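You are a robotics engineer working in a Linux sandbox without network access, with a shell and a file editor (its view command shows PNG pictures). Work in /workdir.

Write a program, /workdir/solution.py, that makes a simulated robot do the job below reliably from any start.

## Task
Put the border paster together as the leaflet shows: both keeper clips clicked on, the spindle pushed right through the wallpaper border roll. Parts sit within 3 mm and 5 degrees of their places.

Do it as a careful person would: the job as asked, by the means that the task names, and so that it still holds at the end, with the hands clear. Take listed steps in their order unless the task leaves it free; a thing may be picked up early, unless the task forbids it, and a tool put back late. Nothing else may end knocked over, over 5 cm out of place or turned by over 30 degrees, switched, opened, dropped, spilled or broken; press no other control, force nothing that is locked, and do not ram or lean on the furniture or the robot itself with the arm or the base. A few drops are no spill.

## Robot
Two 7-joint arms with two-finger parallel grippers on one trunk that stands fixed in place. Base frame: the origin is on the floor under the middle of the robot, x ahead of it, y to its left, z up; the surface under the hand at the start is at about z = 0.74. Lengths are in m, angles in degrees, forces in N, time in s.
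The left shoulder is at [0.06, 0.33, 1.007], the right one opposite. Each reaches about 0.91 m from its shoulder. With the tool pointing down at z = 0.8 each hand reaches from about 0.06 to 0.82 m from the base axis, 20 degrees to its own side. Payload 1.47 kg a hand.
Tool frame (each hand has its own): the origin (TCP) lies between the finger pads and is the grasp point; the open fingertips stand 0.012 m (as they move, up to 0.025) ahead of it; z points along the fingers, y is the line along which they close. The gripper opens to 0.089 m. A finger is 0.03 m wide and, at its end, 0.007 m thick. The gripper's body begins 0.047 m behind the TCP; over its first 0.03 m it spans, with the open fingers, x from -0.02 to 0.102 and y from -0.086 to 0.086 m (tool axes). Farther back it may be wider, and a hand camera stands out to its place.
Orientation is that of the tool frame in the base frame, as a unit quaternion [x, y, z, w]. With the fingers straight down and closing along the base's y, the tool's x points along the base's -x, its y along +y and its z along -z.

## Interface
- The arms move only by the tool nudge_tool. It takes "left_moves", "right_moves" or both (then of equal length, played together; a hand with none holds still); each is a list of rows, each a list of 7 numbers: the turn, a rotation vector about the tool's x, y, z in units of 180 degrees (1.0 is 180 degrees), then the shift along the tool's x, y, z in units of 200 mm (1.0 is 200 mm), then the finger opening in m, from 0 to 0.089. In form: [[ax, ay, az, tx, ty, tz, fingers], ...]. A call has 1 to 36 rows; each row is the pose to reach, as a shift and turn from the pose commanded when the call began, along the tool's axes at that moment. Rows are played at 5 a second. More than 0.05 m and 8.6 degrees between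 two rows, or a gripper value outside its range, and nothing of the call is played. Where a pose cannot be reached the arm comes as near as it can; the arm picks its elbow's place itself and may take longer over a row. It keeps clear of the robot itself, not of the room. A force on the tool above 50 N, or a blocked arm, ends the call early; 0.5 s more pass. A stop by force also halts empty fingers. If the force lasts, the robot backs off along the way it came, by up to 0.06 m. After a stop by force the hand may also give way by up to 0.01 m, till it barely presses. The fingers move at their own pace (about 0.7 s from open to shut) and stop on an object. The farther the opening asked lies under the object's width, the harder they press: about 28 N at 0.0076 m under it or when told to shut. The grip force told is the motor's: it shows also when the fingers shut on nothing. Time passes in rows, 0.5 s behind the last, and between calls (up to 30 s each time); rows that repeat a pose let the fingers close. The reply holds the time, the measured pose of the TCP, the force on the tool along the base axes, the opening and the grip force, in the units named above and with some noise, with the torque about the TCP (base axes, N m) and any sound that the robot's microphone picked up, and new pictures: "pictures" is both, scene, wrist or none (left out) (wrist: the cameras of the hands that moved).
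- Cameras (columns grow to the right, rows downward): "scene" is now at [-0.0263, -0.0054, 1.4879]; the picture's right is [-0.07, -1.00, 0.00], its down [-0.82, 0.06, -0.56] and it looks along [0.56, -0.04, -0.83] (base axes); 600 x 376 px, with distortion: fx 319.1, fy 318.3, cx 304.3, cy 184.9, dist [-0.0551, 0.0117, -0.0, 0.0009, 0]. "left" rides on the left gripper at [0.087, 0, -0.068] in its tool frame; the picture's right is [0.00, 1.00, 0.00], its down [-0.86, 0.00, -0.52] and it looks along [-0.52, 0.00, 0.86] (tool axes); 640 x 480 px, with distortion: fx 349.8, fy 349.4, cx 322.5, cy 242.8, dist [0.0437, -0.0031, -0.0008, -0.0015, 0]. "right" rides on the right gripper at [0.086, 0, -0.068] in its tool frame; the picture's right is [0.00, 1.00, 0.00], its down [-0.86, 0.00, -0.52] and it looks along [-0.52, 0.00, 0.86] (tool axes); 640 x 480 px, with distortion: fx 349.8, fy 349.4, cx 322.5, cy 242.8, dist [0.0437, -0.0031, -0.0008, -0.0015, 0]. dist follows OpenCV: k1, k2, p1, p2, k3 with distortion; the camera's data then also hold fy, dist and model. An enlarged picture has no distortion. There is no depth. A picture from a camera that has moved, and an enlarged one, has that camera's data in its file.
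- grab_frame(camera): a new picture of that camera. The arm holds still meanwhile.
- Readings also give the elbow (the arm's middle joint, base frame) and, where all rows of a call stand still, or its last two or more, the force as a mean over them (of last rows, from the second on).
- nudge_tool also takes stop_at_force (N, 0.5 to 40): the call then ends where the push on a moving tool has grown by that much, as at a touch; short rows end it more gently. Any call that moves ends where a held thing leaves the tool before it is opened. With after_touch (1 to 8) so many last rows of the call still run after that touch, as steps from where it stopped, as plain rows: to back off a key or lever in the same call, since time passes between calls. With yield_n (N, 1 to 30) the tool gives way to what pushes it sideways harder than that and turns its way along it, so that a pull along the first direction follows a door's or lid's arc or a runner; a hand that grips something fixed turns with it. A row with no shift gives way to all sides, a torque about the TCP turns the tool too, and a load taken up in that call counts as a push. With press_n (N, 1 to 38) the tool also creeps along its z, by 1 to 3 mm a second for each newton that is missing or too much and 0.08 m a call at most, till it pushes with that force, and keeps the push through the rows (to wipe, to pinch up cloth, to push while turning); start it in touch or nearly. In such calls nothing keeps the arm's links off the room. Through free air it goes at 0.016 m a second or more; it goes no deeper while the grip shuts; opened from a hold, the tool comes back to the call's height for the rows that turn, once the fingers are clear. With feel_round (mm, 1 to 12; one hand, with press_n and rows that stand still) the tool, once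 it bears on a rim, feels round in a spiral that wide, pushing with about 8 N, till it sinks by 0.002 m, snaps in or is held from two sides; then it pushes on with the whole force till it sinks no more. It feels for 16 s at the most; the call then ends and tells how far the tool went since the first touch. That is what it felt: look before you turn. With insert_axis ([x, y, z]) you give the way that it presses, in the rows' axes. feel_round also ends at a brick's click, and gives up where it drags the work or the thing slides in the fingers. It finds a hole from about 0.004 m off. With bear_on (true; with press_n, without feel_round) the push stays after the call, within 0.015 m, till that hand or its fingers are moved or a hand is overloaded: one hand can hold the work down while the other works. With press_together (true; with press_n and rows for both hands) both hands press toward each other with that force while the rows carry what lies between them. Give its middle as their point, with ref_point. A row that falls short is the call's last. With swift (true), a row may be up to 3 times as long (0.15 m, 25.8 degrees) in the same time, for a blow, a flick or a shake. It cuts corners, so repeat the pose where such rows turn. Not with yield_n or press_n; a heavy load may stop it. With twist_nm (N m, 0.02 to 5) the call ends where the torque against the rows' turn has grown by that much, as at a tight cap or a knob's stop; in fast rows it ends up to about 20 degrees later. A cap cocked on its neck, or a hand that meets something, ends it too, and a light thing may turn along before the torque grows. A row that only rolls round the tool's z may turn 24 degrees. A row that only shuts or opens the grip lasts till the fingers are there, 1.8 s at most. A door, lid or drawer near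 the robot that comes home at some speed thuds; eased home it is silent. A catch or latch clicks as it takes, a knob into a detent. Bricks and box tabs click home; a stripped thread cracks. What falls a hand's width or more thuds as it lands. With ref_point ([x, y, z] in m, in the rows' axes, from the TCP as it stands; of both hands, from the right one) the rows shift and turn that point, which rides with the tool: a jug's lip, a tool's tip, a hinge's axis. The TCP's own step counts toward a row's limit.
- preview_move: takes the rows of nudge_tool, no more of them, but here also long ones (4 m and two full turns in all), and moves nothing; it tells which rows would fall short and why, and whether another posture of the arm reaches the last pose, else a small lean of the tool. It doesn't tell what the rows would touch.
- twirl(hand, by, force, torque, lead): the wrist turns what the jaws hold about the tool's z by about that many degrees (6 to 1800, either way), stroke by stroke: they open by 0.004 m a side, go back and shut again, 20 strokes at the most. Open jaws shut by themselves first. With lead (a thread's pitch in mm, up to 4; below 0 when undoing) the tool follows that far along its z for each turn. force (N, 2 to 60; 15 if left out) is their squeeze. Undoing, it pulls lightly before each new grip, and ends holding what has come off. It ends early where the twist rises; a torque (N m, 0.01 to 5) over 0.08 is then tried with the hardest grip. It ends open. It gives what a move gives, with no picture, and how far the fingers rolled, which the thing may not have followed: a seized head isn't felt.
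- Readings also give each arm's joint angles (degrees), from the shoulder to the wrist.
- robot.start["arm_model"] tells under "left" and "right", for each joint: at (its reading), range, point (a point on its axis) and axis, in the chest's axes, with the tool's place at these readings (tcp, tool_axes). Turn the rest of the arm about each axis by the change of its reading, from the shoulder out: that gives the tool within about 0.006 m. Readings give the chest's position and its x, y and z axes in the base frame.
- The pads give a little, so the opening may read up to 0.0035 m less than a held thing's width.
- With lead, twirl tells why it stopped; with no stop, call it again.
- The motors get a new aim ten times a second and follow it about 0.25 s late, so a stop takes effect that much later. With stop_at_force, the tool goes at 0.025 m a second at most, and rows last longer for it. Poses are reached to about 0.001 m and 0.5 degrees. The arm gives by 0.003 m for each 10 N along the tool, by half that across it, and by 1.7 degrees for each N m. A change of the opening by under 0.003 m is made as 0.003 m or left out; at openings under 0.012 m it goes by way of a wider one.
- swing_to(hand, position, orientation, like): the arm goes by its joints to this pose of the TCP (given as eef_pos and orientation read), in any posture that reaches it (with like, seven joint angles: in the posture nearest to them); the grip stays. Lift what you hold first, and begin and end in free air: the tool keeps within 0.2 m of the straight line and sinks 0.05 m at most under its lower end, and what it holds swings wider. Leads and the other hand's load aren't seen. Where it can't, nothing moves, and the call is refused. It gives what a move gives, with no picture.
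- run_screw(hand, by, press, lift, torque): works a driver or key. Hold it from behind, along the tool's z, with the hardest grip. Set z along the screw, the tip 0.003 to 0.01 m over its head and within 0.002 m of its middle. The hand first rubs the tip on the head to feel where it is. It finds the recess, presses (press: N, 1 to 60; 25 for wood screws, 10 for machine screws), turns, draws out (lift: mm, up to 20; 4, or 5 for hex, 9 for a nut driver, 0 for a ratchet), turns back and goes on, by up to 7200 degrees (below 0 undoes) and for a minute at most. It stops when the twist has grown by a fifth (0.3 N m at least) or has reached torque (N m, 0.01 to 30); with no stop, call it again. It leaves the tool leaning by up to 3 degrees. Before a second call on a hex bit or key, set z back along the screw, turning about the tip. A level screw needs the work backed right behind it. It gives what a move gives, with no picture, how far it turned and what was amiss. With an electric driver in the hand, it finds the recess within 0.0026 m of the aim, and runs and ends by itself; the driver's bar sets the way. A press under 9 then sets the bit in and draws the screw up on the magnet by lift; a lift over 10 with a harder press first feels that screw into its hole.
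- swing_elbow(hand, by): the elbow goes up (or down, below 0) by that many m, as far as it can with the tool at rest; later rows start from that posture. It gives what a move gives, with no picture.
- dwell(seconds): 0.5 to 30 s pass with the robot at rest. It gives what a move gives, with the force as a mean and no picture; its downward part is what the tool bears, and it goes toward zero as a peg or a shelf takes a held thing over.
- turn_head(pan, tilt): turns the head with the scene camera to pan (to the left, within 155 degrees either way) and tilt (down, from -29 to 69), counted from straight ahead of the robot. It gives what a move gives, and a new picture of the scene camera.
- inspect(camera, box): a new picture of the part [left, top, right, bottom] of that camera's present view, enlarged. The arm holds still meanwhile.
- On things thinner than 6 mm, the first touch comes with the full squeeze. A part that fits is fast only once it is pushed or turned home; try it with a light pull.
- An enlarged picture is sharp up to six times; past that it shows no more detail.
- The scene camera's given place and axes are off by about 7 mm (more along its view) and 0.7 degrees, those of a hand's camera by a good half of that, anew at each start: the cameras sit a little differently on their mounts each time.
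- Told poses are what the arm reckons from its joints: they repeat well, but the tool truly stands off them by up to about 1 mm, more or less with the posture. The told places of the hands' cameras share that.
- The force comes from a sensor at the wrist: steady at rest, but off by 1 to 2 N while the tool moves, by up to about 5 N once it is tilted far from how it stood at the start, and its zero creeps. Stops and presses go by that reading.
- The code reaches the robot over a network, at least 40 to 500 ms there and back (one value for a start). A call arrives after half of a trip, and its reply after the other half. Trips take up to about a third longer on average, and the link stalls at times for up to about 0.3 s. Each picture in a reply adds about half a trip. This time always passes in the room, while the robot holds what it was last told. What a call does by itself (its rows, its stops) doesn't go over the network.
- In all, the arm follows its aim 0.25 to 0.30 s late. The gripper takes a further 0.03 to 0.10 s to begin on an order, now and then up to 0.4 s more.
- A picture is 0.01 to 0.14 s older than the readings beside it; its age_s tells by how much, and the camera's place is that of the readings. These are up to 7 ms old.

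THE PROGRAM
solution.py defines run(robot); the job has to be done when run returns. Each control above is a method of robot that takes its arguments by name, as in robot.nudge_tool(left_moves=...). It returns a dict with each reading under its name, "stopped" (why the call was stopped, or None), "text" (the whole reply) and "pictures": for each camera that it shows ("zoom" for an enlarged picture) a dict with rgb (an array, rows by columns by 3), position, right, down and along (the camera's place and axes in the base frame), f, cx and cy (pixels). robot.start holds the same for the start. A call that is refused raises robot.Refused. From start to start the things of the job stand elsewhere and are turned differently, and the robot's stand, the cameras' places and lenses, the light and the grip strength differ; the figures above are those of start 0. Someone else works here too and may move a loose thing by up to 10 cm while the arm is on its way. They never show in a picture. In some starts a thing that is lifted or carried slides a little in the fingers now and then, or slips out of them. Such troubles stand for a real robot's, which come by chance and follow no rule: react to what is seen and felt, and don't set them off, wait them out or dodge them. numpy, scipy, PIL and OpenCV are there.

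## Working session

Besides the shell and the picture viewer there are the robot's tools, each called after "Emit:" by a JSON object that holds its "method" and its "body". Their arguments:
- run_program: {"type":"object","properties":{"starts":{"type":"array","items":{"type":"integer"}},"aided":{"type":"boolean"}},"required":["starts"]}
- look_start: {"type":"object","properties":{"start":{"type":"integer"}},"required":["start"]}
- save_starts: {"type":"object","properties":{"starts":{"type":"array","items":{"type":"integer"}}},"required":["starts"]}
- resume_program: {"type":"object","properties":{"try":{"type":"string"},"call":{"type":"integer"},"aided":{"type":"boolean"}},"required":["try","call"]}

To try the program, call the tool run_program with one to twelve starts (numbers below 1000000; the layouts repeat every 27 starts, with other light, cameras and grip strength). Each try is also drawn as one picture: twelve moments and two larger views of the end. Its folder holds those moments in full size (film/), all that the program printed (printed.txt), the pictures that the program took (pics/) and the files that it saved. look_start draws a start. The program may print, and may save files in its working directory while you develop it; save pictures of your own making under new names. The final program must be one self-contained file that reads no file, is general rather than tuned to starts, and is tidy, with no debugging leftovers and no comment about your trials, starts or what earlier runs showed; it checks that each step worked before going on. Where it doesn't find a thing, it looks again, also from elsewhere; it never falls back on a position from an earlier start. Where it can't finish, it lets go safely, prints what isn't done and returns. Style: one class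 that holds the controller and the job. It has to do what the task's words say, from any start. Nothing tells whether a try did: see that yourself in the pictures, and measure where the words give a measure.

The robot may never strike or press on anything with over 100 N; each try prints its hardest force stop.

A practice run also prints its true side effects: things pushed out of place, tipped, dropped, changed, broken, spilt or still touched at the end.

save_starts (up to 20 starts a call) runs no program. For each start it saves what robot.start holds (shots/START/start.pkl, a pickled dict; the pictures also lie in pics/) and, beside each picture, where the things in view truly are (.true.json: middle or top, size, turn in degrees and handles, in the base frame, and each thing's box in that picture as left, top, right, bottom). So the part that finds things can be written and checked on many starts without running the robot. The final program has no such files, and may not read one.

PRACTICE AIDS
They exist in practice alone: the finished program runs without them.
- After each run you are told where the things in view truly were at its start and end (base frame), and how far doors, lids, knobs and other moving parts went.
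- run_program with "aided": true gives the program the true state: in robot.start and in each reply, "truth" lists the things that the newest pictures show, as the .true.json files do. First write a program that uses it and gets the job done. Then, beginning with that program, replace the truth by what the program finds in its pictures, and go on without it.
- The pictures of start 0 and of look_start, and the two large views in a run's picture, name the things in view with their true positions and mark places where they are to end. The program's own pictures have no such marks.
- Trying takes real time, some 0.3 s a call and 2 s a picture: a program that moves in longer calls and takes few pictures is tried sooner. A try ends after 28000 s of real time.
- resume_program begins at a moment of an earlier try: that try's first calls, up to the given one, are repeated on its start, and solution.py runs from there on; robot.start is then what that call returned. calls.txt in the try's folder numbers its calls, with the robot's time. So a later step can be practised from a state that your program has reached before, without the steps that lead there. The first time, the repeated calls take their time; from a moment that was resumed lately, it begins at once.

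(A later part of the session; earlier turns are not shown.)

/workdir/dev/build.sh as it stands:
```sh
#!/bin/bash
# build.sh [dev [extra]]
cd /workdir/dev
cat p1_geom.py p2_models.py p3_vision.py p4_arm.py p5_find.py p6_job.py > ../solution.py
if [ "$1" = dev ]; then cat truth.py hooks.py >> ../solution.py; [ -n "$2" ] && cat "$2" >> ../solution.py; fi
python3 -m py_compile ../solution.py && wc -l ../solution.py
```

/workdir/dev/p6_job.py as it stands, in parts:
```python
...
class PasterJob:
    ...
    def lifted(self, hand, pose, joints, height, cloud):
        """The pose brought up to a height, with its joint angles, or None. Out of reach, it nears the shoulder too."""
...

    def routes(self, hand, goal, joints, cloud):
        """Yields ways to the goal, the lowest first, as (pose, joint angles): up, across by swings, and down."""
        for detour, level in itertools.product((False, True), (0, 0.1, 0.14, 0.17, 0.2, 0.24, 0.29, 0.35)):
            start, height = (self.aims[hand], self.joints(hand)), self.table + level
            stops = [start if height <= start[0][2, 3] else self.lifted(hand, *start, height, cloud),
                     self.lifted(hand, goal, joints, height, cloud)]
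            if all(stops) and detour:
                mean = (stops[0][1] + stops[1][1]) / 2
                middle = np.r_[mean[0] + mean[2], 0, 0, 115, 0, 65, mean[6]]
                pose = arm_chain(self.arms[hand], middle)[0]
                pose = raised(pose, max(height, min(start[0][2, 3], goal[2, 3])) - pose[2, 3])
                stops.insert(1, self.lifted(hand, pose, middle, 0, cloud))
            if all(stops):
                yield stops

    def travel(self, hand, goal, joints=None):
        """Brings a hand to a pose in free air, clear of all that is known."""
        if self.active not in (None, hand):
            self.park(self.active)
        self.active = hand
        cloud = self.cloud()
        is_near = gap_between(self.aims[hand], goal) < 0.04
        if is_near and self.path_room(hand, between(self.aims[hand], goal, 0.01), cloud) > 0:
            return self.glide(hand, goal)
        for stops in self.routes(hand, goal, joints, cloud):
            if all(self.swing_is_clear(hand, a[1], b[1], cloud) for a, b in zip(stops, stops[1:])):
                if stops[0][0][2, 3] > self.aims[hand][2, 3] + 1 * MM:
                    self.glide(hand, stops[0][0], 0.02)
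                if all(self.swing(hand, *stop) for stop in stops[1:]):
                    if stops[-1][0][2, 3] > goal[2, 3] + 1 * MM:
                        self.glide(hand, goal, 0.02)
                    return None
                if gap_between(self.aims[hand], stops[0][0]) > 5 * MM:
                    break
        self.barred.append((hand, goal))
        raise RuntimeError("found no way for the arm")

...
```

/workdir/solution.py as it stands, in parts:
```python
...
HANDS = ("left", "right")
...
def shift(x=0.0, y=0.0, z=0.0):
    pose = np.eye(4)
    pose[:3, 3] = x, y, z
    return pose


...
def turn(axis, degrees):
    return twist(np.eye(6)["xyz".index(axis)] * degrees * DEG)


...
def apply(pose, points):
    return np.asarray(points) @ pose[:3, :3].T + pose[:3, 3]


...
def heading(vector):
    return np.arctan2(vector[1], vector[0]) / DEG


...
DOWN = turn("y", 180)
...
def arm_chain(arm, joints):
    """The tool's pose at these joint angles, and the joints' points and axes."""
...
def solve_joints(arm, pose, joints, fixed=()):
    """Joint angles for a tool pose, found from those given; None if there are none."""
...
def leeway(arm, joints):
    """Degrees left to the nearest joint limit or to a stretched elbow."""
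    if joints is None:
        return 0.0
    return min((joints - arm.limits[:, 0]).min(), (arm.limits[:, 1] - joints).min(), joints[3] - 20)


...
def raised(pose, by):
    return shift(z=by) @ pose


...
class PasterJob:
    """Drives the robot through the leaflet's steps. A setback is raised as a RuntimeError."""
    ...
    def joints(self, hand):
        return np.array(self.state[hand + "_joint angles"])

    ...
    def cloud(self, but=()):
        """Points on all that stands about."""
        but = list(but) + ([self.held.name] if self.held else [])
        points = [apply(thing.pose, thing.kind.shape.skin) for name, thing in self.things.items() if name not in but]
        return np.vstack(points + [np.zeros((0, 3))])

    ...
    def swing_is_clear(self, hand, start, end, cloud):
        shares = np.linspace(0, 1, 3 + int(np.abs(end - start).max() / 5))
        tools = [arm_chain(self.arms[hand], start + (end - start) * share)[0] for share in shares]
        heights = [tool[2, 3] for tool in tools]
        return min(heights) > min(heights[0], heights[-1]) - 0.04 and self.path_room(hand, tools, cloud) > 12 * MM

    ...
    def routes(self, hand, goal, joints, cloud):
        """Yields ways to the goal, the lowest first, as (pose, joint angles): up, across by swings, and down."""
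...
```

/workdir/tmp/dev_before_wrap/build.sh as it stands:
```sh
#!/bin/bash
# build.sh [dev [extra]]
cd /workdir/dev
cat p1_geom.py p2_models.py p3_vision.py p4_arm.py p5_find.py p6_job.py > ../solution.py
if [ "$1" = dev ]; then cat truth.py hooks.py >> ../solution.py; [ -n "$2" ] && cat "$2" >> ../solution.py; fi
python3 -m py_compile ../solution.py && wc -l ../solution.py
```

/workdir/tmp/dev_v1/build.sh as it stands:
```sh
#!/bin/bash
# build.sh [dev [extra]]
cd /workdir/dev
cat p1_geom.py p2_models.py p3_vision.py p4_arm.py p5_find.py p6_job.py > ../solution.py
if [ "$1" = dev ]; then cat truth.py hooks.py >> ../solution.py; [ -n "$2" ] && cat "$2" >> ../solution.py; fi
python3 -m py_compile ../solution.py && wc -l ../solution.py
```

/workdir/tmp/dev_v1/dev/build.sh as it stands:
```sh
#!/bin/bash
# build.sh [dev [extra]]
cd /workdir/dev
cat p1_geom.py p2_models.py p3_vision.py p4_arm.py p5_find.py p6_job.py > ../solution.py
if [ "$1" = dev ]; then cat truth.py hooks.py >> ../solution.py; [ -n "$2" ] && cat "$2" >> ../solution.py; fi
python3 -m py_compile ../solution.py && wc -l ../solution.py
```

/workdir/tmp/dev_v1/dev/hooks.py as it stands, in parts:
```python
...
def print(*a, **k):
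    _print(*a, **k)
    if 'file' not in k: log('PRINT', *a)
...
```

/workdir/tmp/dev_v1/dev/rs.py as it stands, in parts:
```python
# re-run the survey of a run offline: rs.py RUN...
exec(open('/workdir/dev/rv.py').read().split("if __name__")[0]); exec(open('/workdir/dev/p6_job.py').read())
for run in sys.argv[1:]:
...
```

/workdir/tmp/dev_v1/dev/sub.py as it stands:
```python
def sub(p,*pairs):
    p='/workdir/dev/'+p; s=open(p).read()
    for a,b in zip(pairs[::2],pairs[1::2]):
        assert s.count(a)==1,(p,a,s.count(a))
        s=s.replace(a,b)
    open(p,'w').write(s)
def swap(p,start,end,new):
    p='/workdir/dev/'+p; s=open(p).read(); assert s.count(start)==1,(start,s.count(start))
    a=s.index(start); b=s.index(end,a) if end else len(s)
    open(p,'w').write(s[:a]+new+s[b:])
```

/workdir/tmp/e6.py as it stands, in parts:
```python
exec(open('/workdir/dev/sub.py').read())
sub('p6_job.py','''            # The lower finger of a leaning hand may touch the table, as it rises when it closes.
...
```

```bash
cd /workdir; cat > tmp/parks.py <<'E'
import pickle,sys,glob,numpy as np
sys.path.insert(0,'/workdir')
from solution import *
np.set_printoptions(precision=2,suppress=True,linewidth=200)
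for d in sorted(glob.glob('shots/*'),key=lambda s:int(s.split('/')[1])):
    st=pickle.load(open(d+'/start.pkl','rb'))
    class R: 
        start=st
        class Refused(Exception):pass
    j=PasterJob(R); out=d
    for hand in HANDS:
        arm=j.arms[hand]; side=np.sign(arm.points[0,1])
        j0=j.joints(hand)
        p=raised(j.aims[hand], max(0,j.table+0.33-j.aims[hand][2,3]))
        jj=solve_joints(arm,p,j0)
        goal=shift(0.36, side * 0.6, j.table + 0.3) @ turn("z", 180 + side * 42) @ DOWN
        j.aims[hand]=p; j.state=dict(j.state); j.state[hand+'_joint angles']=list(jj)
        ok=None
        for n,stops in enumerate(j.routes(hand,goal,None,j.cloud())):
            if all(j.swing_is_clear(hand,a[1],b[1],j.cloud()) for a,b in zip(stops,stops[1:])):
                ok=(n,len(stops));break
        out+=f' | {p[:3,3]} {j0.round().astype(int)} lee {leeway(arm,jj):.0f} {ok}'
    print(out)
E
python3 tmp/parks.py
```

```text
shots/0 | [0.44 0.13 1.07] [  48   -9  -19  119   -3   69 -150] lee 25 (0, 2) | [ 0.48 -0.28  1.07] [  97  -48  -66  118  -43   87 -137] lee 36 (0, 2)
shots/1 | [0.45 0.11 1.07] [  33   -7   -4  111    0   76 -150] lee 25 (0, 2) | [ 0.41 -0.22  1.07] [  78  -36  -45  121  -24   86 -139] lee 36 (0, 2)
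shots/2 | [0.45 0.26 1.1 ] [  62  -24  -41  112  -15   86 -156] lee 19 (0, 2) | [ 0.44 -0.15  1.07] [  83  -19  -50  118  -15   75 -142] lee 33 (0, 2)
shots/3 | [0.45 0.26 1.07] [  71  -29  -49  121  -22   80 -151] lee 24 (0, 2) | [ 0.44 -0.13  1.07] [  56  -10  -26  113   -4   76 -149] lee 26 (0, 2)
shots/4 | [0.43 0.18 1.07] [  39  -17  -15  124   -4   72 -154] lee 21 (0, 2) | [ 0.41 -0.22  1.07] [  78  -34  -45  120  -24   86 -139] lee 36 (0, 2)
shots/5 | [0.44 0.28 1.07] [  55  -24  -39  122  -16   77 -158] lee 17 (0, 2) | [ 0.46 -0.07  1.07] [  28   -1    5  105    0   76 -147] lee 28 (0, 2)
shots/6 | [0.37 0.13 1.08] [  61  -24  -23  120   -9   82 -138] lee 37 (0, 2) | [ 0.45 -0.66  1.07] [-12   8 -31  94   4  79 136] lee 38 (0, 2)
shots/7 | [0.41 0.3  1.07] [  28  -27  -19  126   -9   80 -167] lee 8 (0, 2) | [ 0.44 -0.13  1.07] [  55  -10  -26  115   -5   74 -149] lee 26 (0, 2)
shots/8 | [0.39 0.25 1.1 ] [  84  -45  -44  117  -30   97 -134] lee 41 (0, 2) | [ 0.38 -0.1   1.08] [  53  -17  -14  115   -4   82 -140] lee 35 (0, 2)
shots/9 | [0.41 0.22 1.08] [  71  -30  -40  119  -19   86 -143] lee 32 (0, 2) | [ 0.37 -0.13  1.1 ] [  58  -22  -20  114   -7   86 -140] lee 35 (0, 2)
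shots/10 | [0.49 0.28 1.07] [  78  -21  -62  119  -20   72 -156] lee 18 (0, 2) | [ 0.43 -0.17  1.07] [  85  -25  -50  116  -19   81 -139] lee 35 (0, 2)
shots/11 | [0.47 0.22 1.07] [  70  -18  -47  115  -14   78 -153] lee 22 (0, 2) | [ 0.43 -0.16  1.07] [  83  -22  -50  118  -17   77 -141] lee 34 (0, 2)
shots/12 | [0.4  0.23 1.07] [  68  -34  -41  128  -22   79 -143] lee 32 (0, 2) | [ 0.38 -0.08  1.08] [  45  -14   -7  112   -2   82 -141] lee 34 (0, 2)
shots/13 | [0.36 0.14 1.08] [  44  -24  -10  122   -4   82 -144] lee 31 (0, 2) | [ 0.44 -0.13  1.07] [  47   -9  -18  118   -3   70 -150] lee 25 (0, 2)
shots/14 | [0.41 0.32 1.07] [  77  -48  -50  122  -35   93 -143] lee 32 (0, 2) | [ 0.38 -0.1   1.07] [  48  -17  -10  117   -3   80 -142] lee 33 (0, 2)
shots/15 | [0.37 0.12 1.09] [  61  -22  -22  118   -8   83 -139] lee 36 (0, 2) | [ 0.42 -0.19  1.07] [  82  -30  -49  122  -22   80 -138] lee 36 (0, 2)
shots/16 | [0.43 0.3  1.07] [  54  -30  -40  125  -19   79 -158] lee 17 (0, 2) | [ 0.45 -0.12  1.07] [  42   -8  -12  113   -2   75 -150] lee 25 (0, 2)
shots/17 | [0.45 0.11 1.07] [  29   -6    0  116    0   70 -151] lee 25 (0, 2) | [ 0.41 -0.22  1.07] [  89  -41  -49  119  -30   90 -133] lee 42 (0, 2)
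shots/18 | [0.43 0.17 1.07] [  40  -15  -14  118   -4   77 -153] lee 22 (0, 2) | [ 0.57 -0.33  1.07] [ 111  -40  -88   99  -40   84 -152] lee 21 (0, 2)
shots/19 | [0.42 0.19 1.07] [  39  -18  -15  123   -5   74 -154] lee 21 (0, 2) | [ 0.42 -0.19  1.07] [  80  -30  -49  124  -23   78 -139] lee 36 (0, 2)
shots/24 | [0.41 0.21 1.07] [  38  -21  -15  120   -6   80 -156] lee 19 (0, 2) | [ 0.43 -0.18  1.07] [  82  -26  -50  124  -20   74 -140] lee 35 (0, 2)
shots/249 | [0.36 0.16 1.09] [  62  -29  -24  122  -11   85 -138] lee 37 (0, 2) | [ 0.57 -0.26  1.07] [ -61   36   88  100  -37   81 -146] lee 26 None
shots/1000 | [0.44 0.15 1.07] [  40  -12  -13  118   -3   74 -152] lee 23 (0, 2) | [ 0.4  -0.23  1.07] [  76  -38  -45  126  -26   84 -138] lee 36 (0, 2)
shots/1001 | [0.43 0.17 1.07] [  59  -16  -30  114   -8   80 -149] lee 26 (0, 2) | [ 0.38 -0.1   1.1 ] [  46  -16   -9  112   -2   84 -142] lee 33 (0, 2)
shots/1002 | [0.41 0.22 1.07] [  77  -35  -46  127  -25   80 -139] lee 36 (0, 2) | [ 0.49 -0.09  1.07] [  14    3   15  107   -1   70 -150] lee 25 (0, 2)
shots/1003 | [0.43 0.17 1.07] [  40  -15  -14  117   -4   77 -153] lee 22 (0, 2) | [ 0.43 -0.17  1.07] [  82  -25  -50  123  -20   75 -140] lee 35 (0, 2)
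shots/1004 | [0.37 0.28 1.09] [  72  -46  -39  124  -27   95 -140] lee 35 (0, 2) | [ 0.46 -0.04  1.11] [  28    3    8   90    0   86 -144] lee 31 (0, 2)
shots/1005 | [0.4  0.24 1.07] [  82  -43  -46  124  -30   89 -135] lee 40 (0, 2) | [ 0.44 -0.13  1.07] [  53  -10  -24  115   -4   74 -149] lee 26 (0, 2)
shots/1006 | [0.39 0.25 1.11] [  35  -27  -15  119   -7   87 -159] lee 16 (0, 2) | [ 0.44 -0.14  1.07] [  56  -11  -26  114   -5   76 -149] lee 26 (0, 2)
shots/1007 | [0.42 0.29 1.1 ] [  75  -40  -46  115  -28   95 -146] lee 29 (0, 2) | [ 0.45 -0.11  1.07] [  31   -6   -1  113    0   73 -150] lee 25 (0, 2)
shots/1008 | [0.39 0.25 1.08] [  47  -31  -25  124  -13   85 -154] lee 21 (0, 2) | [ 0.45 -0.12  1.07] [  45   -8  -16  116   -2   72 -150] lee 25 (0, 2)
shots/1009 | [0.43 0.24 1.07] [  70  -28  -45  122  -20   80 -148] lee 27 (0, 2) | [ 0.43 -0.18  1.08] [  83  -26  -48  114  -19   85 -140] lee 35 (0, 2)
shots/1010 | [0.49 0.2  1.07] [ 100  -22  -74  116  -22   72 -146] lee 28 (0, 2) | [ 0.44 -0.15  1.07] [  83  -20  -51  122  -16   71 -141] lee 34 (0, 2)
shots/1011 | [0.41 0.22 1.09] [  71  -31  -39  118  -19   88 -144] lee 32 (0, 2) | [ 0.38 -0.08  1.08] [  44  -14   -5  113   -1   81 -141] lee 34 (0, 2)
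shots/1012 | [0.4  0.23 1.11] [  52  -28  -27  117  -12   88 -152] lee 23 (0, 2) | [ 0.45 -0.12  1.07] [  41   -7  -12  114   -2   74 -150] lee 25 (0, 2)
shots/1013 | [0.4  0.23 1.07] [  76  -37  -46  127  -26   81 -139] lee 36 (0, 2) | [ 0.48 -0.09  1.07] [  24    1    5  101    0   78 -150] lee 25 (0, 2)
shots/1014 | [0.44 0.15 1.07] [  40  -12  -13  113   -3   78 -152] lee 23 (0, 2) | [ 0.44 -0.13  1.07] [  54  -10  -25  118   -4   72 -149] lee 26 (0, 2)
shots/1015 | [0.4  0.23 1.07] [  36  -26  -17  129   -8   76 -157] lee 18 (0, 2) | [ 0.44 -0.14  1.07] [  83  -17  -51  120  -14   72 -142] lee 33 (0, 2)
shots/1016 | [0.44 0.16 1.07] [  39  -13  -13  118   -3   75 -152] lee 23 (0, 2) | [ 0.45 -0.27  1.07] [  87  -41  -60  122  -35   83 -141] lee 33 (0, 2)
shots/1017 | [0.38 0.11 1.08] [  44  -18   -7  116   -2   81 -143] lee 32 (0, 2) | [ 0.43 -0.18  1.07] [  84  -26  -49  117  -20   81 -139] lee 36 (0, 2)
shots/1018 | [0.44 0.15 1.07] [  40  -11  -13  119   -3   72 -152] lee 23 (0, 2) | [ 0.42 -0.19  1.07] [  81  -29  -48  122  -22   79 -139] lee 35 (0, 2)
shots/1019 | [0.47 0.32 1.07] [  68  -28  -54  117  -22   81 -159] lee 16 (0, 2) | [ 0.39 -0.04  1.07] [  37   -8    4  111    0   77 -139] lee 36 (0, 2)
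shots/1020 | [0.47 0.23 1.07] [  77  -20  -55  120  -17   73 -151] lee 23 (0, 2) | [ 0.41 -0.21  1.08] [  79  -33  -45  118  -23   87 -139] lee 36 (0, 2)
shots/1021 | [0.44 0.14 1.07] [  40  -10  -13  121   -2   69 -152] lee 24 (0, 2) | [ 0.41 -0.21  1.09] [  80  -32  -45  116  -22   88 -140] lee 35 (0, 2)
shots/1022 | [0.4  0.35 1.07] [-62 -40  42 126  26  86 151] lee 24 (0, 2) | [ 0.39 -0.03  1.07] [  38   -7    3  110    0   77 -138] lee 37 (0, 2)
shots/1023 | [0.42 0.2  1.07] [  84  -34  -50  123  -26   82 -136] lee 38 (0, 2) | [ 0.38 -0.11  1.07] [  47  -18  -10  118   -3   79 -142] lee 33 (0, 2)
shots/1024 | [0.36 0.16 1.11] [  60  -29  -22  119  -10   88 -140] lee 35 (0, 2) | [ 0.36 -0.15  1.09] [  61  -27  -23  120  -10   85 -139] lee 36 (0, 2)
shots/1025 | [0.35 0.18 1.1 ] [  61  -32  -24  122  -12   88 -139] lee 36 (0, 2) | [ 0.38 -0.11  1.09] [  48  -18  -11  116   -4   82 -142] lee 33 (0, 2)
shots/1026 | [0.48 0.12 1.07] [  21   -2    5  108    0   74 -154] lee 21 (0, 2) | [ 0.39 -0.26  1.11] [  75  -42  -40  118  -26   95 -140] lee 36 (0, 2)
shots/1027 | [0.43 0.17 1.07] [  40  -16  -14  120   -4   76 -153] lee 22 (0, 2) | [ 0.42 -0.2   1.07] [  80  -32  -46  119  -22   84 -139] lee 36 (0, 2)
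shots/1028 | [0.43 0.17 1.07] [  39  -15  -14  121   -4   74 -153] lee 22 (0, 2) | [ 0.36 -0.15  1.1 ] [  58  -26  -20  119   -9   86 -140] lee 35 (0, 2)
shots/1029 | [0.34 0.19 1.11] [  64  -36  -25  122  -14   91 -138] lee 38 (0, 2) | [ 0.38 -0.1   1.1 ] [  46  -17   -9  112   -3   85 -142] lee 33 (0, 2)
shots/1030 | [0.36 0.16 1.1 ] [  61  -29  -23  121  -11   87 -139] lee 36 (0, 2) | [ 0.44 -0.15  1.07] [  83  -21  -50  119  -16   75 -141] lee 34 (0, 2)
shots/1031 | [0.47 0.37 1.07] [-60 -19  48 119  15  75 162] lee 13 (0, 2) | [ 0.39 -0.03  1.07] [  38   -6    4  108    0   78 -138] lee 37 (0, 2)
shots/1032 | [0.42 0.2  1.08] [  38  -20  -15  118   -5   81 -155] lee 20 (0, 2) | [ 0.45 -0.66  1.07] [-26   8 -15  95   2  77 138] lee 37 (0, 2)
shots/1033 | [0.35 0.18 1.11] [  52  -31  -17  121   -9   88 -143] lee 32 (0, 2) | [ 0.38 -0.11  1.09] [  56  -19  -18  115   -6   83 -140] lee 35 (0, 2)
shots/1034 | [0.44 0.31 1.07] [  88  -56  -59  126  -45   91 -136] lee 37 (0, 2) | [ 0.39 -0.05  1.07] [  36   -9    4  110    1   79 -140] lee 35 (0, 2)
shots/1035 | [0.48 0.36 1.1 ] [  89  -45  -61  105  -39   98 -150] lee 25 (0, 2) | [ 0.45 -0.12  1.07] [  45   -8  -15  112   -2   76 -150] lee 25 (0, 2)
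shots/1036 | [0.42 0.19 1.07] [  64  -23  -36  122  -14   77 -146] lee 28 (0, 2) | [ 0.45 -0.1   1.07] [  30   -4    0  117    0   68 -150] lee 25 (0, 2)
shots/1037 | [0.35 0.18 1.1 ] [  61  -33  -24  122  -13   89 -139] lee 36 (0, 2) | [ 0.42 -0.18  1.07] [  82  -28  -49  123  -21   77 -139] lee 35 (0, 2)
shots/1038 | [0.47 0.3  1.07] [  72  -26  -57  118  -22   79 -157] lee 18 (0, 2) | [ 0.44 -0.13  1.07] [  42   -8  -14  118   -2   70 -150] lee 25 (0, 2)
shots/1039 | [0.42 0.19 1.07] [  72  -24  -42  122  -16   78 -143] lee 31 (0, 2) | [ 0.36 -0.15  1.1 ] [  61  -27  -23  118  -10   86 -139] lee 36 (0, 2)
shots/1040 | [0.43 0.26 1.07] [  57  -27  -39  130  -18   73 -154] lee 21 (0, 2) | [ 0.38 -0.1   1.1 ] [  46  -17   -9  112   -3   85 -142] lee 33 (0, 2)
shots/1041 | [0.42 0.19 1.07] [  39  -18  -15  124   -5   73 -154] lee 20 (0, 2) | [ 0.43 -0.17  1.07] [  82  -25  -52  126  -20   71 -140] lee 35 (0, 2)
shots/1042 | [0.41 0.21 1.07] [  38  -22  -16  124   -6   77 -156] lee 19 (0, 2) | [ 0.37 -0.12  1.07] [  62  -22  -23  119   -8   81 -138] lee 37 (0, 2)
shots/1043 | [0.43 0.17 1.07] [  73  -21  -43  119  -14   77 -144] lee 31 (0, 2) | [ 0.41 -0.22  1.07] [  65  -29  -38  127  -18   78 -146] lee 29 (0, 2)
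shots/1044 | [0.45 0.12 1.07] [  41   -7  -12  110   -2   77 -150] lee 25 (0, 2) | [ 0.42 -0.19  1.07] [  81  -28  -49  124  -22   76 -139] lee 35 (0, 2)
shots/1045 | [0.43 0.16 1.07] [  40  -14  -14  120   -3   73 -153] lee 22 (0, 2) | [ 0.43 -0.17  1.07] [  84  -26  -49  116  -19   82 -139] lee 35 (0, 2)
shots/1046 | [0.44 0.3  1.07] [  81  -45  -59  128  -38   82 -143] lee 30 (0, 2) | [ 0.46 -0.01  1.08] [  26    8   14   90   -2   82 -140] lee 35 (0, 2)
shots/1047 | [0.44 0.14 1.07] [  46  -11  -18  115   -3   76 -150] lee 25 (0, 2) | [ 0.41 -0.21  1.07] [  79  -35  -46  123  -24   83 -138] lee 36 (0, 2)
shots/1048 | [0.37 0.14 1.08] [  61  -25  -23  120  -10   84 -138] lee 36 (0, 2) | [ 0.43 -0.17  1.07] [  83  -23  -50  120  -18   76 -140] lee 34 (0, 2)
shots/1049 | [0.49 0.41 1.07] [-84 -20  64 118  19  73 153] lee 21 (0, 2) | [ 0.46 -0.07  1.07] [  28   -1    5  105    0   76 -147] lee 28 (0, 2)
shots/1050 | [0.43 0.16 1.07] [  40  -14  -14  117   -4   77 -153] lee 22 (0, 2) | [ 0.37 -0.13  1.09] [  60  -24  -21  118   -8   84 -139] lee 36 (0, 2)
shots/1051 | [0.41 0.21 1.07] [  71  -30  -43  127  -20   76 -143] lee 32 (0, 2) | [ 0.43 -0.17  1.07] [  66  -19  -36  116  -11   80 -147] lee 28 (0, 2)
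shots/1052 | [0.43 0.26 1.08] [  64  -29  -41  117  -18   86 -152] lee 23 (0, 2) | [ 0.44 -0.16  1.07] [  83  -21  -51  121  -17   73 -141] lee 34 (0, 2)
shots/1053 | [0.38 0.11 1.07] [  61  -20  -22  120   -8   79 -138] lee 37 (0, 2) | [ 0.39 -0.24  1.08] [  76  -40  -42  121  -26   90 -139] lee 36 (0, 2)
shots/1054 | [0.43 0.16 1.07] [  39  -13  -14  126   -3   67 -153] lee 22 (0, 2) | [ 0.43 -0.17  1.07] [  83  -24  -50  120  -18   77 -140] lee 34 (0, 2)
shots/1055 | [0.44 0.16 1.07] [  39  -12  -14  125   -3   67 -153] lee 22 (0, 2) | [ 0.42 -0.18  1.07] [  82  -28  -49  123  -21   77 -139] lee 35 (0, 2)
shots/1056 | [0.45 0.25 1.07] [  69  -26  -46  118  -19   81 -152] lee 23 (0, 2) | [ 0.37 -0.12  1.07] [  62  -22  -23  119   -8   81 -138] lee 37 (0, 2)
shots/1057 | [0.43 0.16 1.07] [  39  -13  -14  124   -3   69 -153] lee 22 (0, 2) | [ 0.35 -0.17  1.1 ] [  61  -31  -23  120  -12   89 -139] lee 36 (0, 2)
shots/1058 | [0.39 0.29 1.07] [  56  -38  -37  130  -22   82 -152] lee 23 (0, 2) | [ 0.39 -0.05  1.08] [  36  -10    4  108    1   81 -140] lee 35 (0, 2)
shots/1059 | [0.43 0.17 1.07] [  40  -15  -14  120   -4   75 -153] lee 22 (0, 2) | [ 0.45 -0.66  1.07] [-37   8  -3 100   0  72 139] lee 36 (0, 2)
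```

```bash
cd /workdir; python3 - <<'E'
exec(open('/workdir/dev/sub.py').read())
swap('dev/p6_job.py','    def routes(self','    def travel(self','''    def routes(self, hand, goal, joints, cloud):
        """Yields ways to the goal, the lowest first, as (pose, joint angles): up, across by swings, and down.

        Where one swing will not do, two lead by way of a plain posture, or four short ones keep the hand from sagging.
        """
        for swings, level in itertools.product((1, 2, 4), (0, 0.1, 0.14, 0.17, 0.2, 0.24, 0.29, 0.35)):
            start, height = (self.aims[hand], self.joints(hand)), self.table + level
            stops = [start if height <= start[0][2, 3] else self.lifted(hand, *start, height, cloud),
                     self.lifted(hand, goal, joints, height, cloud)]
            for middle in np.linspace(stops[0][1], stops[1][1], swings + 1)[1:-1] if all(stops) else ():
                if swings == 2:
                    middle = np.r_[middle[0] + middle[2], 0, 0, 115, 0, 65, middle[6]]
                pose = arm_chain(self.arms[hand], middle)[0]
                pose = raised(pose, max(height, min(start[0][2, 3], goal[2, 3])) - pose[2, 3])
                stops.insert(-1, self.lifted(hand, pose, middle, 0, cloud))
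            if all(stops):
                yield stops

''')
E
sed -n '/def routes/,/def park/p' dev/p6_job.py; dev/build.sh; python3 tmp/parks.py | grep -v '(0, 2).*(0, 2)'
cat > tmp/parks2.py <<'E'
import pickle,sys,glob,numpy as np
sys.path.insert(0,'/workdir')
from solution import *
np.set_printoptions(precision=2,suppress=True,linewidth=200)
st=pickle.load(open('shots/249/start.pkl','rb'))
class R: 
    start=st
    class Refused(Exception):pass
j=PasterJob(R); rng=np.random.default_rng(1)
from collections import Counter
c=Counter()
for it in range(600):
    hand=HANDS[it%2]; arm=j.arms[hand]; side=np.sign(arm.points[0,1])
    p=shift(rng.uniform(.33,.62),side*rng.uniform(-.03,.68),rng.uniform(1.07,1.12))@DOWN
    j3=rng.uniform(-110,110)
    w=apply(p,[0,0,-.24])-arm.points[0]
    jj=None
    for j2 in (-30,30,0):
        q=solve_joints(arm,p,[heading(w)*arm.axes[0,2]-j3,j2,j3,110,0,80,0],(2,))
        if leeway(arm,q)>5 and arm_chain(arm,q)[1][3][2]>1.12: jj=q;break
    if jj is None: continue
    goal=shift(0.36, side * 0.6, j.table + 0.3) @ turn("z", 180 + side * 42) @ DOWN
    j.aims[hand]=p; j.state=dict(j.state); j.state[hand+'_joint angles']=list(jj)
    ok=None
    for n,stops in enumerate(j.routes(hand,goal,None,j.cloud())):
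        if all(j.swing_is_clear(hand,a[1],b[1],j.cloud()) for a,b in zip(stops,stops[1:])):
            ok=len(stops);break
    c[ok]+=1
    if ok is None: print(hand,p[:3,3],jj)
print(c)
E
python3 tmp/parks2.py
```

```text
    def routes(self, hand, goal, joints, cloud):
        """Yields ways to the goal, the lowest first, as (pose, joint angles): up, across by swings, and down."""
        for detour, level in itertools.product((False, True), (0, 0.1, 0.14, 0.17, 0.2, 0.24, 0.29, 0.35)):
            start, height = (self.aims[hand], self.joints(hand)), self.table + level
            stops = [start if height <= start[0][2, 3] else self.lifted(hand, *start, height, cloud),
                     self.lifted(hand, goal, joints, height, cloud)]
            if all(stops) and detour:
                mean = (stops[0][1] + stops[1][1]) / 2
                middle = np.r_[mean[0] + mean[2], 0, 0, 115, 0, 65, mean[6]]
                pose = arm_chain(self.arms[hand], middle)[0]
                pose = raised(pose, max(height, min(start[0][2, 3], goal[2, 3])) - pose[2, 3])
                stops.insert(1, self.lifted(hand, pose, middle, 0, cloud))
            if all(stops):
                yield stops

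    def travel(self, hand, goal, joints=None):
        """Brings a hand to a pose in free air, clear of all that is known."""
        if self.active not in (None, hand):
            self.park(self.active)
        self.active = hand
        cloud = self.cloud()
        is_near = gap_between(self.aims[hand], goal) < 0.04
        if is_near and self.path_room(hand, between(self.aims[hand], goal, 0.01), cloud) > 0:
            return self.glide(hand, goal)
        for stops in self.routes(hand, goal, joints, cloud):
            if all(self.swing_is_clear(hand, a[1], b[1], cloud) for a, b in zip(stops, stops[1:])):
                if stops[0][0][2, 3] > self.aims[hand][2, 3] + 1 * MM:
                    self.glide(hand, stops[0][0], 0.02)
                if all(self.swing(hand, *stop) for stop in stops[1:]):
                    if stops[-1][0][2, 3] > goal[2, 3] + 1 * MM:
                        self.glide(hand, goal, 0.02)
                    return None
                if gap_between(self.aims[hand], stops[0][0]) > 5 * MM:
                    break
        self.barred.append((hand, goal))
        raise RuntimeError("found no way for the arm")

    def park(self, hand):
2237 ../solution.py
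shots/249 | [0.36 0.16 1.09] [  62  -29  -24  122  -11   85 -138] lee 37 (0, 2) | [ 0.57 -0.26  1.07] [ -61   36   88  100  -37   81 -146] lee 26 None
left [0.56 0.15 1.07] [ -38.32   52.45  101.83   82.84  -53.01  103.72 -126.82]
left [0.54 0.43 1.1 ] [  55.53   42.9  -102.51   87.48   42.5   100.33  138.01]
left [0.58 0.13 1.08] [ -30.3    47.22   91.42   74.57  -48.46  101.44 -130.83]
right [ 0.54 -0.06  1.09] [ -22.74   51.43   97.84   74.09  -53.64  105.86 -120.66]
left [0.56 0.3  1.08] [ -61.91   46.68  102.52   88.28  -46.21  100.27 -144.5 ]
right [ 0.52 -0.09  1.08] [ -35.32   35.55   89.34   86.09  -35.6    92.8  -128.13]
left [0.53 0.08 1.1 ] [ -30.77   42.98   95.22   79.45  -43.81  101.24 -124.23]
left [0.57 0.24 1.09] [ -53.69   42.1    96.71   85.19  -42.26   98.07 -141.94]
left [0.53 0.06 1.08] [ -27.21   37.68   86.09   80.71  -37.75   94.97 -125.98]
left [0.56 0.46 1.08] [  45.66   52.52 -104.13   84.93   52.57  104.28  131.05]
right [ 0.6  -0.5   1.09] [ 31.33  50.   -94.43  69.79  52.66 106.11 134.46]
left [0.53 0.52 1.08] [ 44.76  38.21 -95.1   88.26  38.18  94.52 131.83]
Counter({2: 356, None: 12})Traceback (most recent call last):
  File "<stdin>", line 2, in <module>
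  File "<string>", line 8, in swap
FileNotFoundError: [Errno 2] No such file or directory: '/workdir/dev/dev/p6_job.py'
```

```bash
cd /workdir; python3 - <<'E'
exec(open('/workdir/dev/sub.py').read())
swap('p6_job.py','    def routes(self','    def travel(self','''    def routes(self, hand, goal, joints, cloud):
        """Yields ways to the goal, the lowest first, as (pose, joint angles): up, across by swings, and down.

        Where one swing will not do, two lead by way of a plain posture, or four short ones keep the hand from sagging.
        """
        for swings, level in itertools.product((1, 2, 4), (0, 0.1, 0.14, 0.17, 0.2, 0.24, 0.29, 0.35)):
            start, height = (self.aims[hand], self.joints(hand)), self.table + level
            stops = [start if height <= start[0][2, 3] else self.lifted(hand, *start, height, cloud),
                     self.lifted(hand, goal, joints, height, cloud)]
            for middle in np.linspace(stops[0][1], stops[1][1], swings + 1)[1:-1] if all(stops) else ():
                if swings == 2:
                    middle = np.r_[middle[0] + middle[2], 0, 0, 115, 0, 65, middle[6]]
                pose = arm_chain(self.arms[hand], middle)[0]
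                pose = raised(pose, max(height, min(start[0][2, 3], goal[2, 3])) - pose[2, 3])
                stops.insert(-1, self.lifted(hand, pose, middle, 0, cloud))
            if all(stops):
                yield stops

''')
E
sed -n '/def routes/,/def travel/p' dev/p6_job.py; dev/build.sh; python3 tmp/parks.py | grep -v '(0, 2).*(0, 2)'; python3 tmp/parks2.py
```

```text
    def routes(self, hand, goal, joints, cloud):
        """Yields ways to the goal, the lowest first, as (pose, joint angles): up, across by swings, and down.

        Where one swing will not do, two lead by way of a plain posture, or four short ones keep the hand from sagging.
        """
        for swings, level in itertools.product((1, 2, 4), (0, 0.1, 0.14, 0.17, 0.2, 0.24, 0.29, 0.35)):
            start, height = (self.aims[hand], self.joints(hand)), self.table + level
            stops = [start if height <= start[0][2, 3] else self.lifted(hand, *start, height, cloud),
                     self.lifted(hand, goal, joints, height, cloud)]
            for middle in np.linspace(stops[0][1], stops[1][1], swings + 1)[1:-1] if all(stops) else ():
                if swings == 2:
                    middle = np.r_[middle[0] + middle[2], 0, 0, 115, 0, 65, middle[6]]
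                pose = arm_chain(self.arms[hand], middle)[0]
                pose = raised(pose, max(height, min(start[0][2, 3], goal[2, 3])) - pose[2, 3])
                stops.insert(-1, self.lifted(hand, pose, middle, 0, cloud))
            if all(stops):
                yield stops

    def travel(self, hand, goal, joints=None):
2240 ../solution.py
shots/249 | [0.36 0.16 1.09] [  62  -29  -24  122  -11   85 -138] lee 37 (0, 2) | [ 0.57 -0.26  1.07] [ -61   36   88  100  -37   81 -146] lee 26 (16, 5)
Counter({2: 356, 5: 12})
```

```bash
cd /workdir; dev/build.sh dev
```

```text
2394 ../solution.py
```

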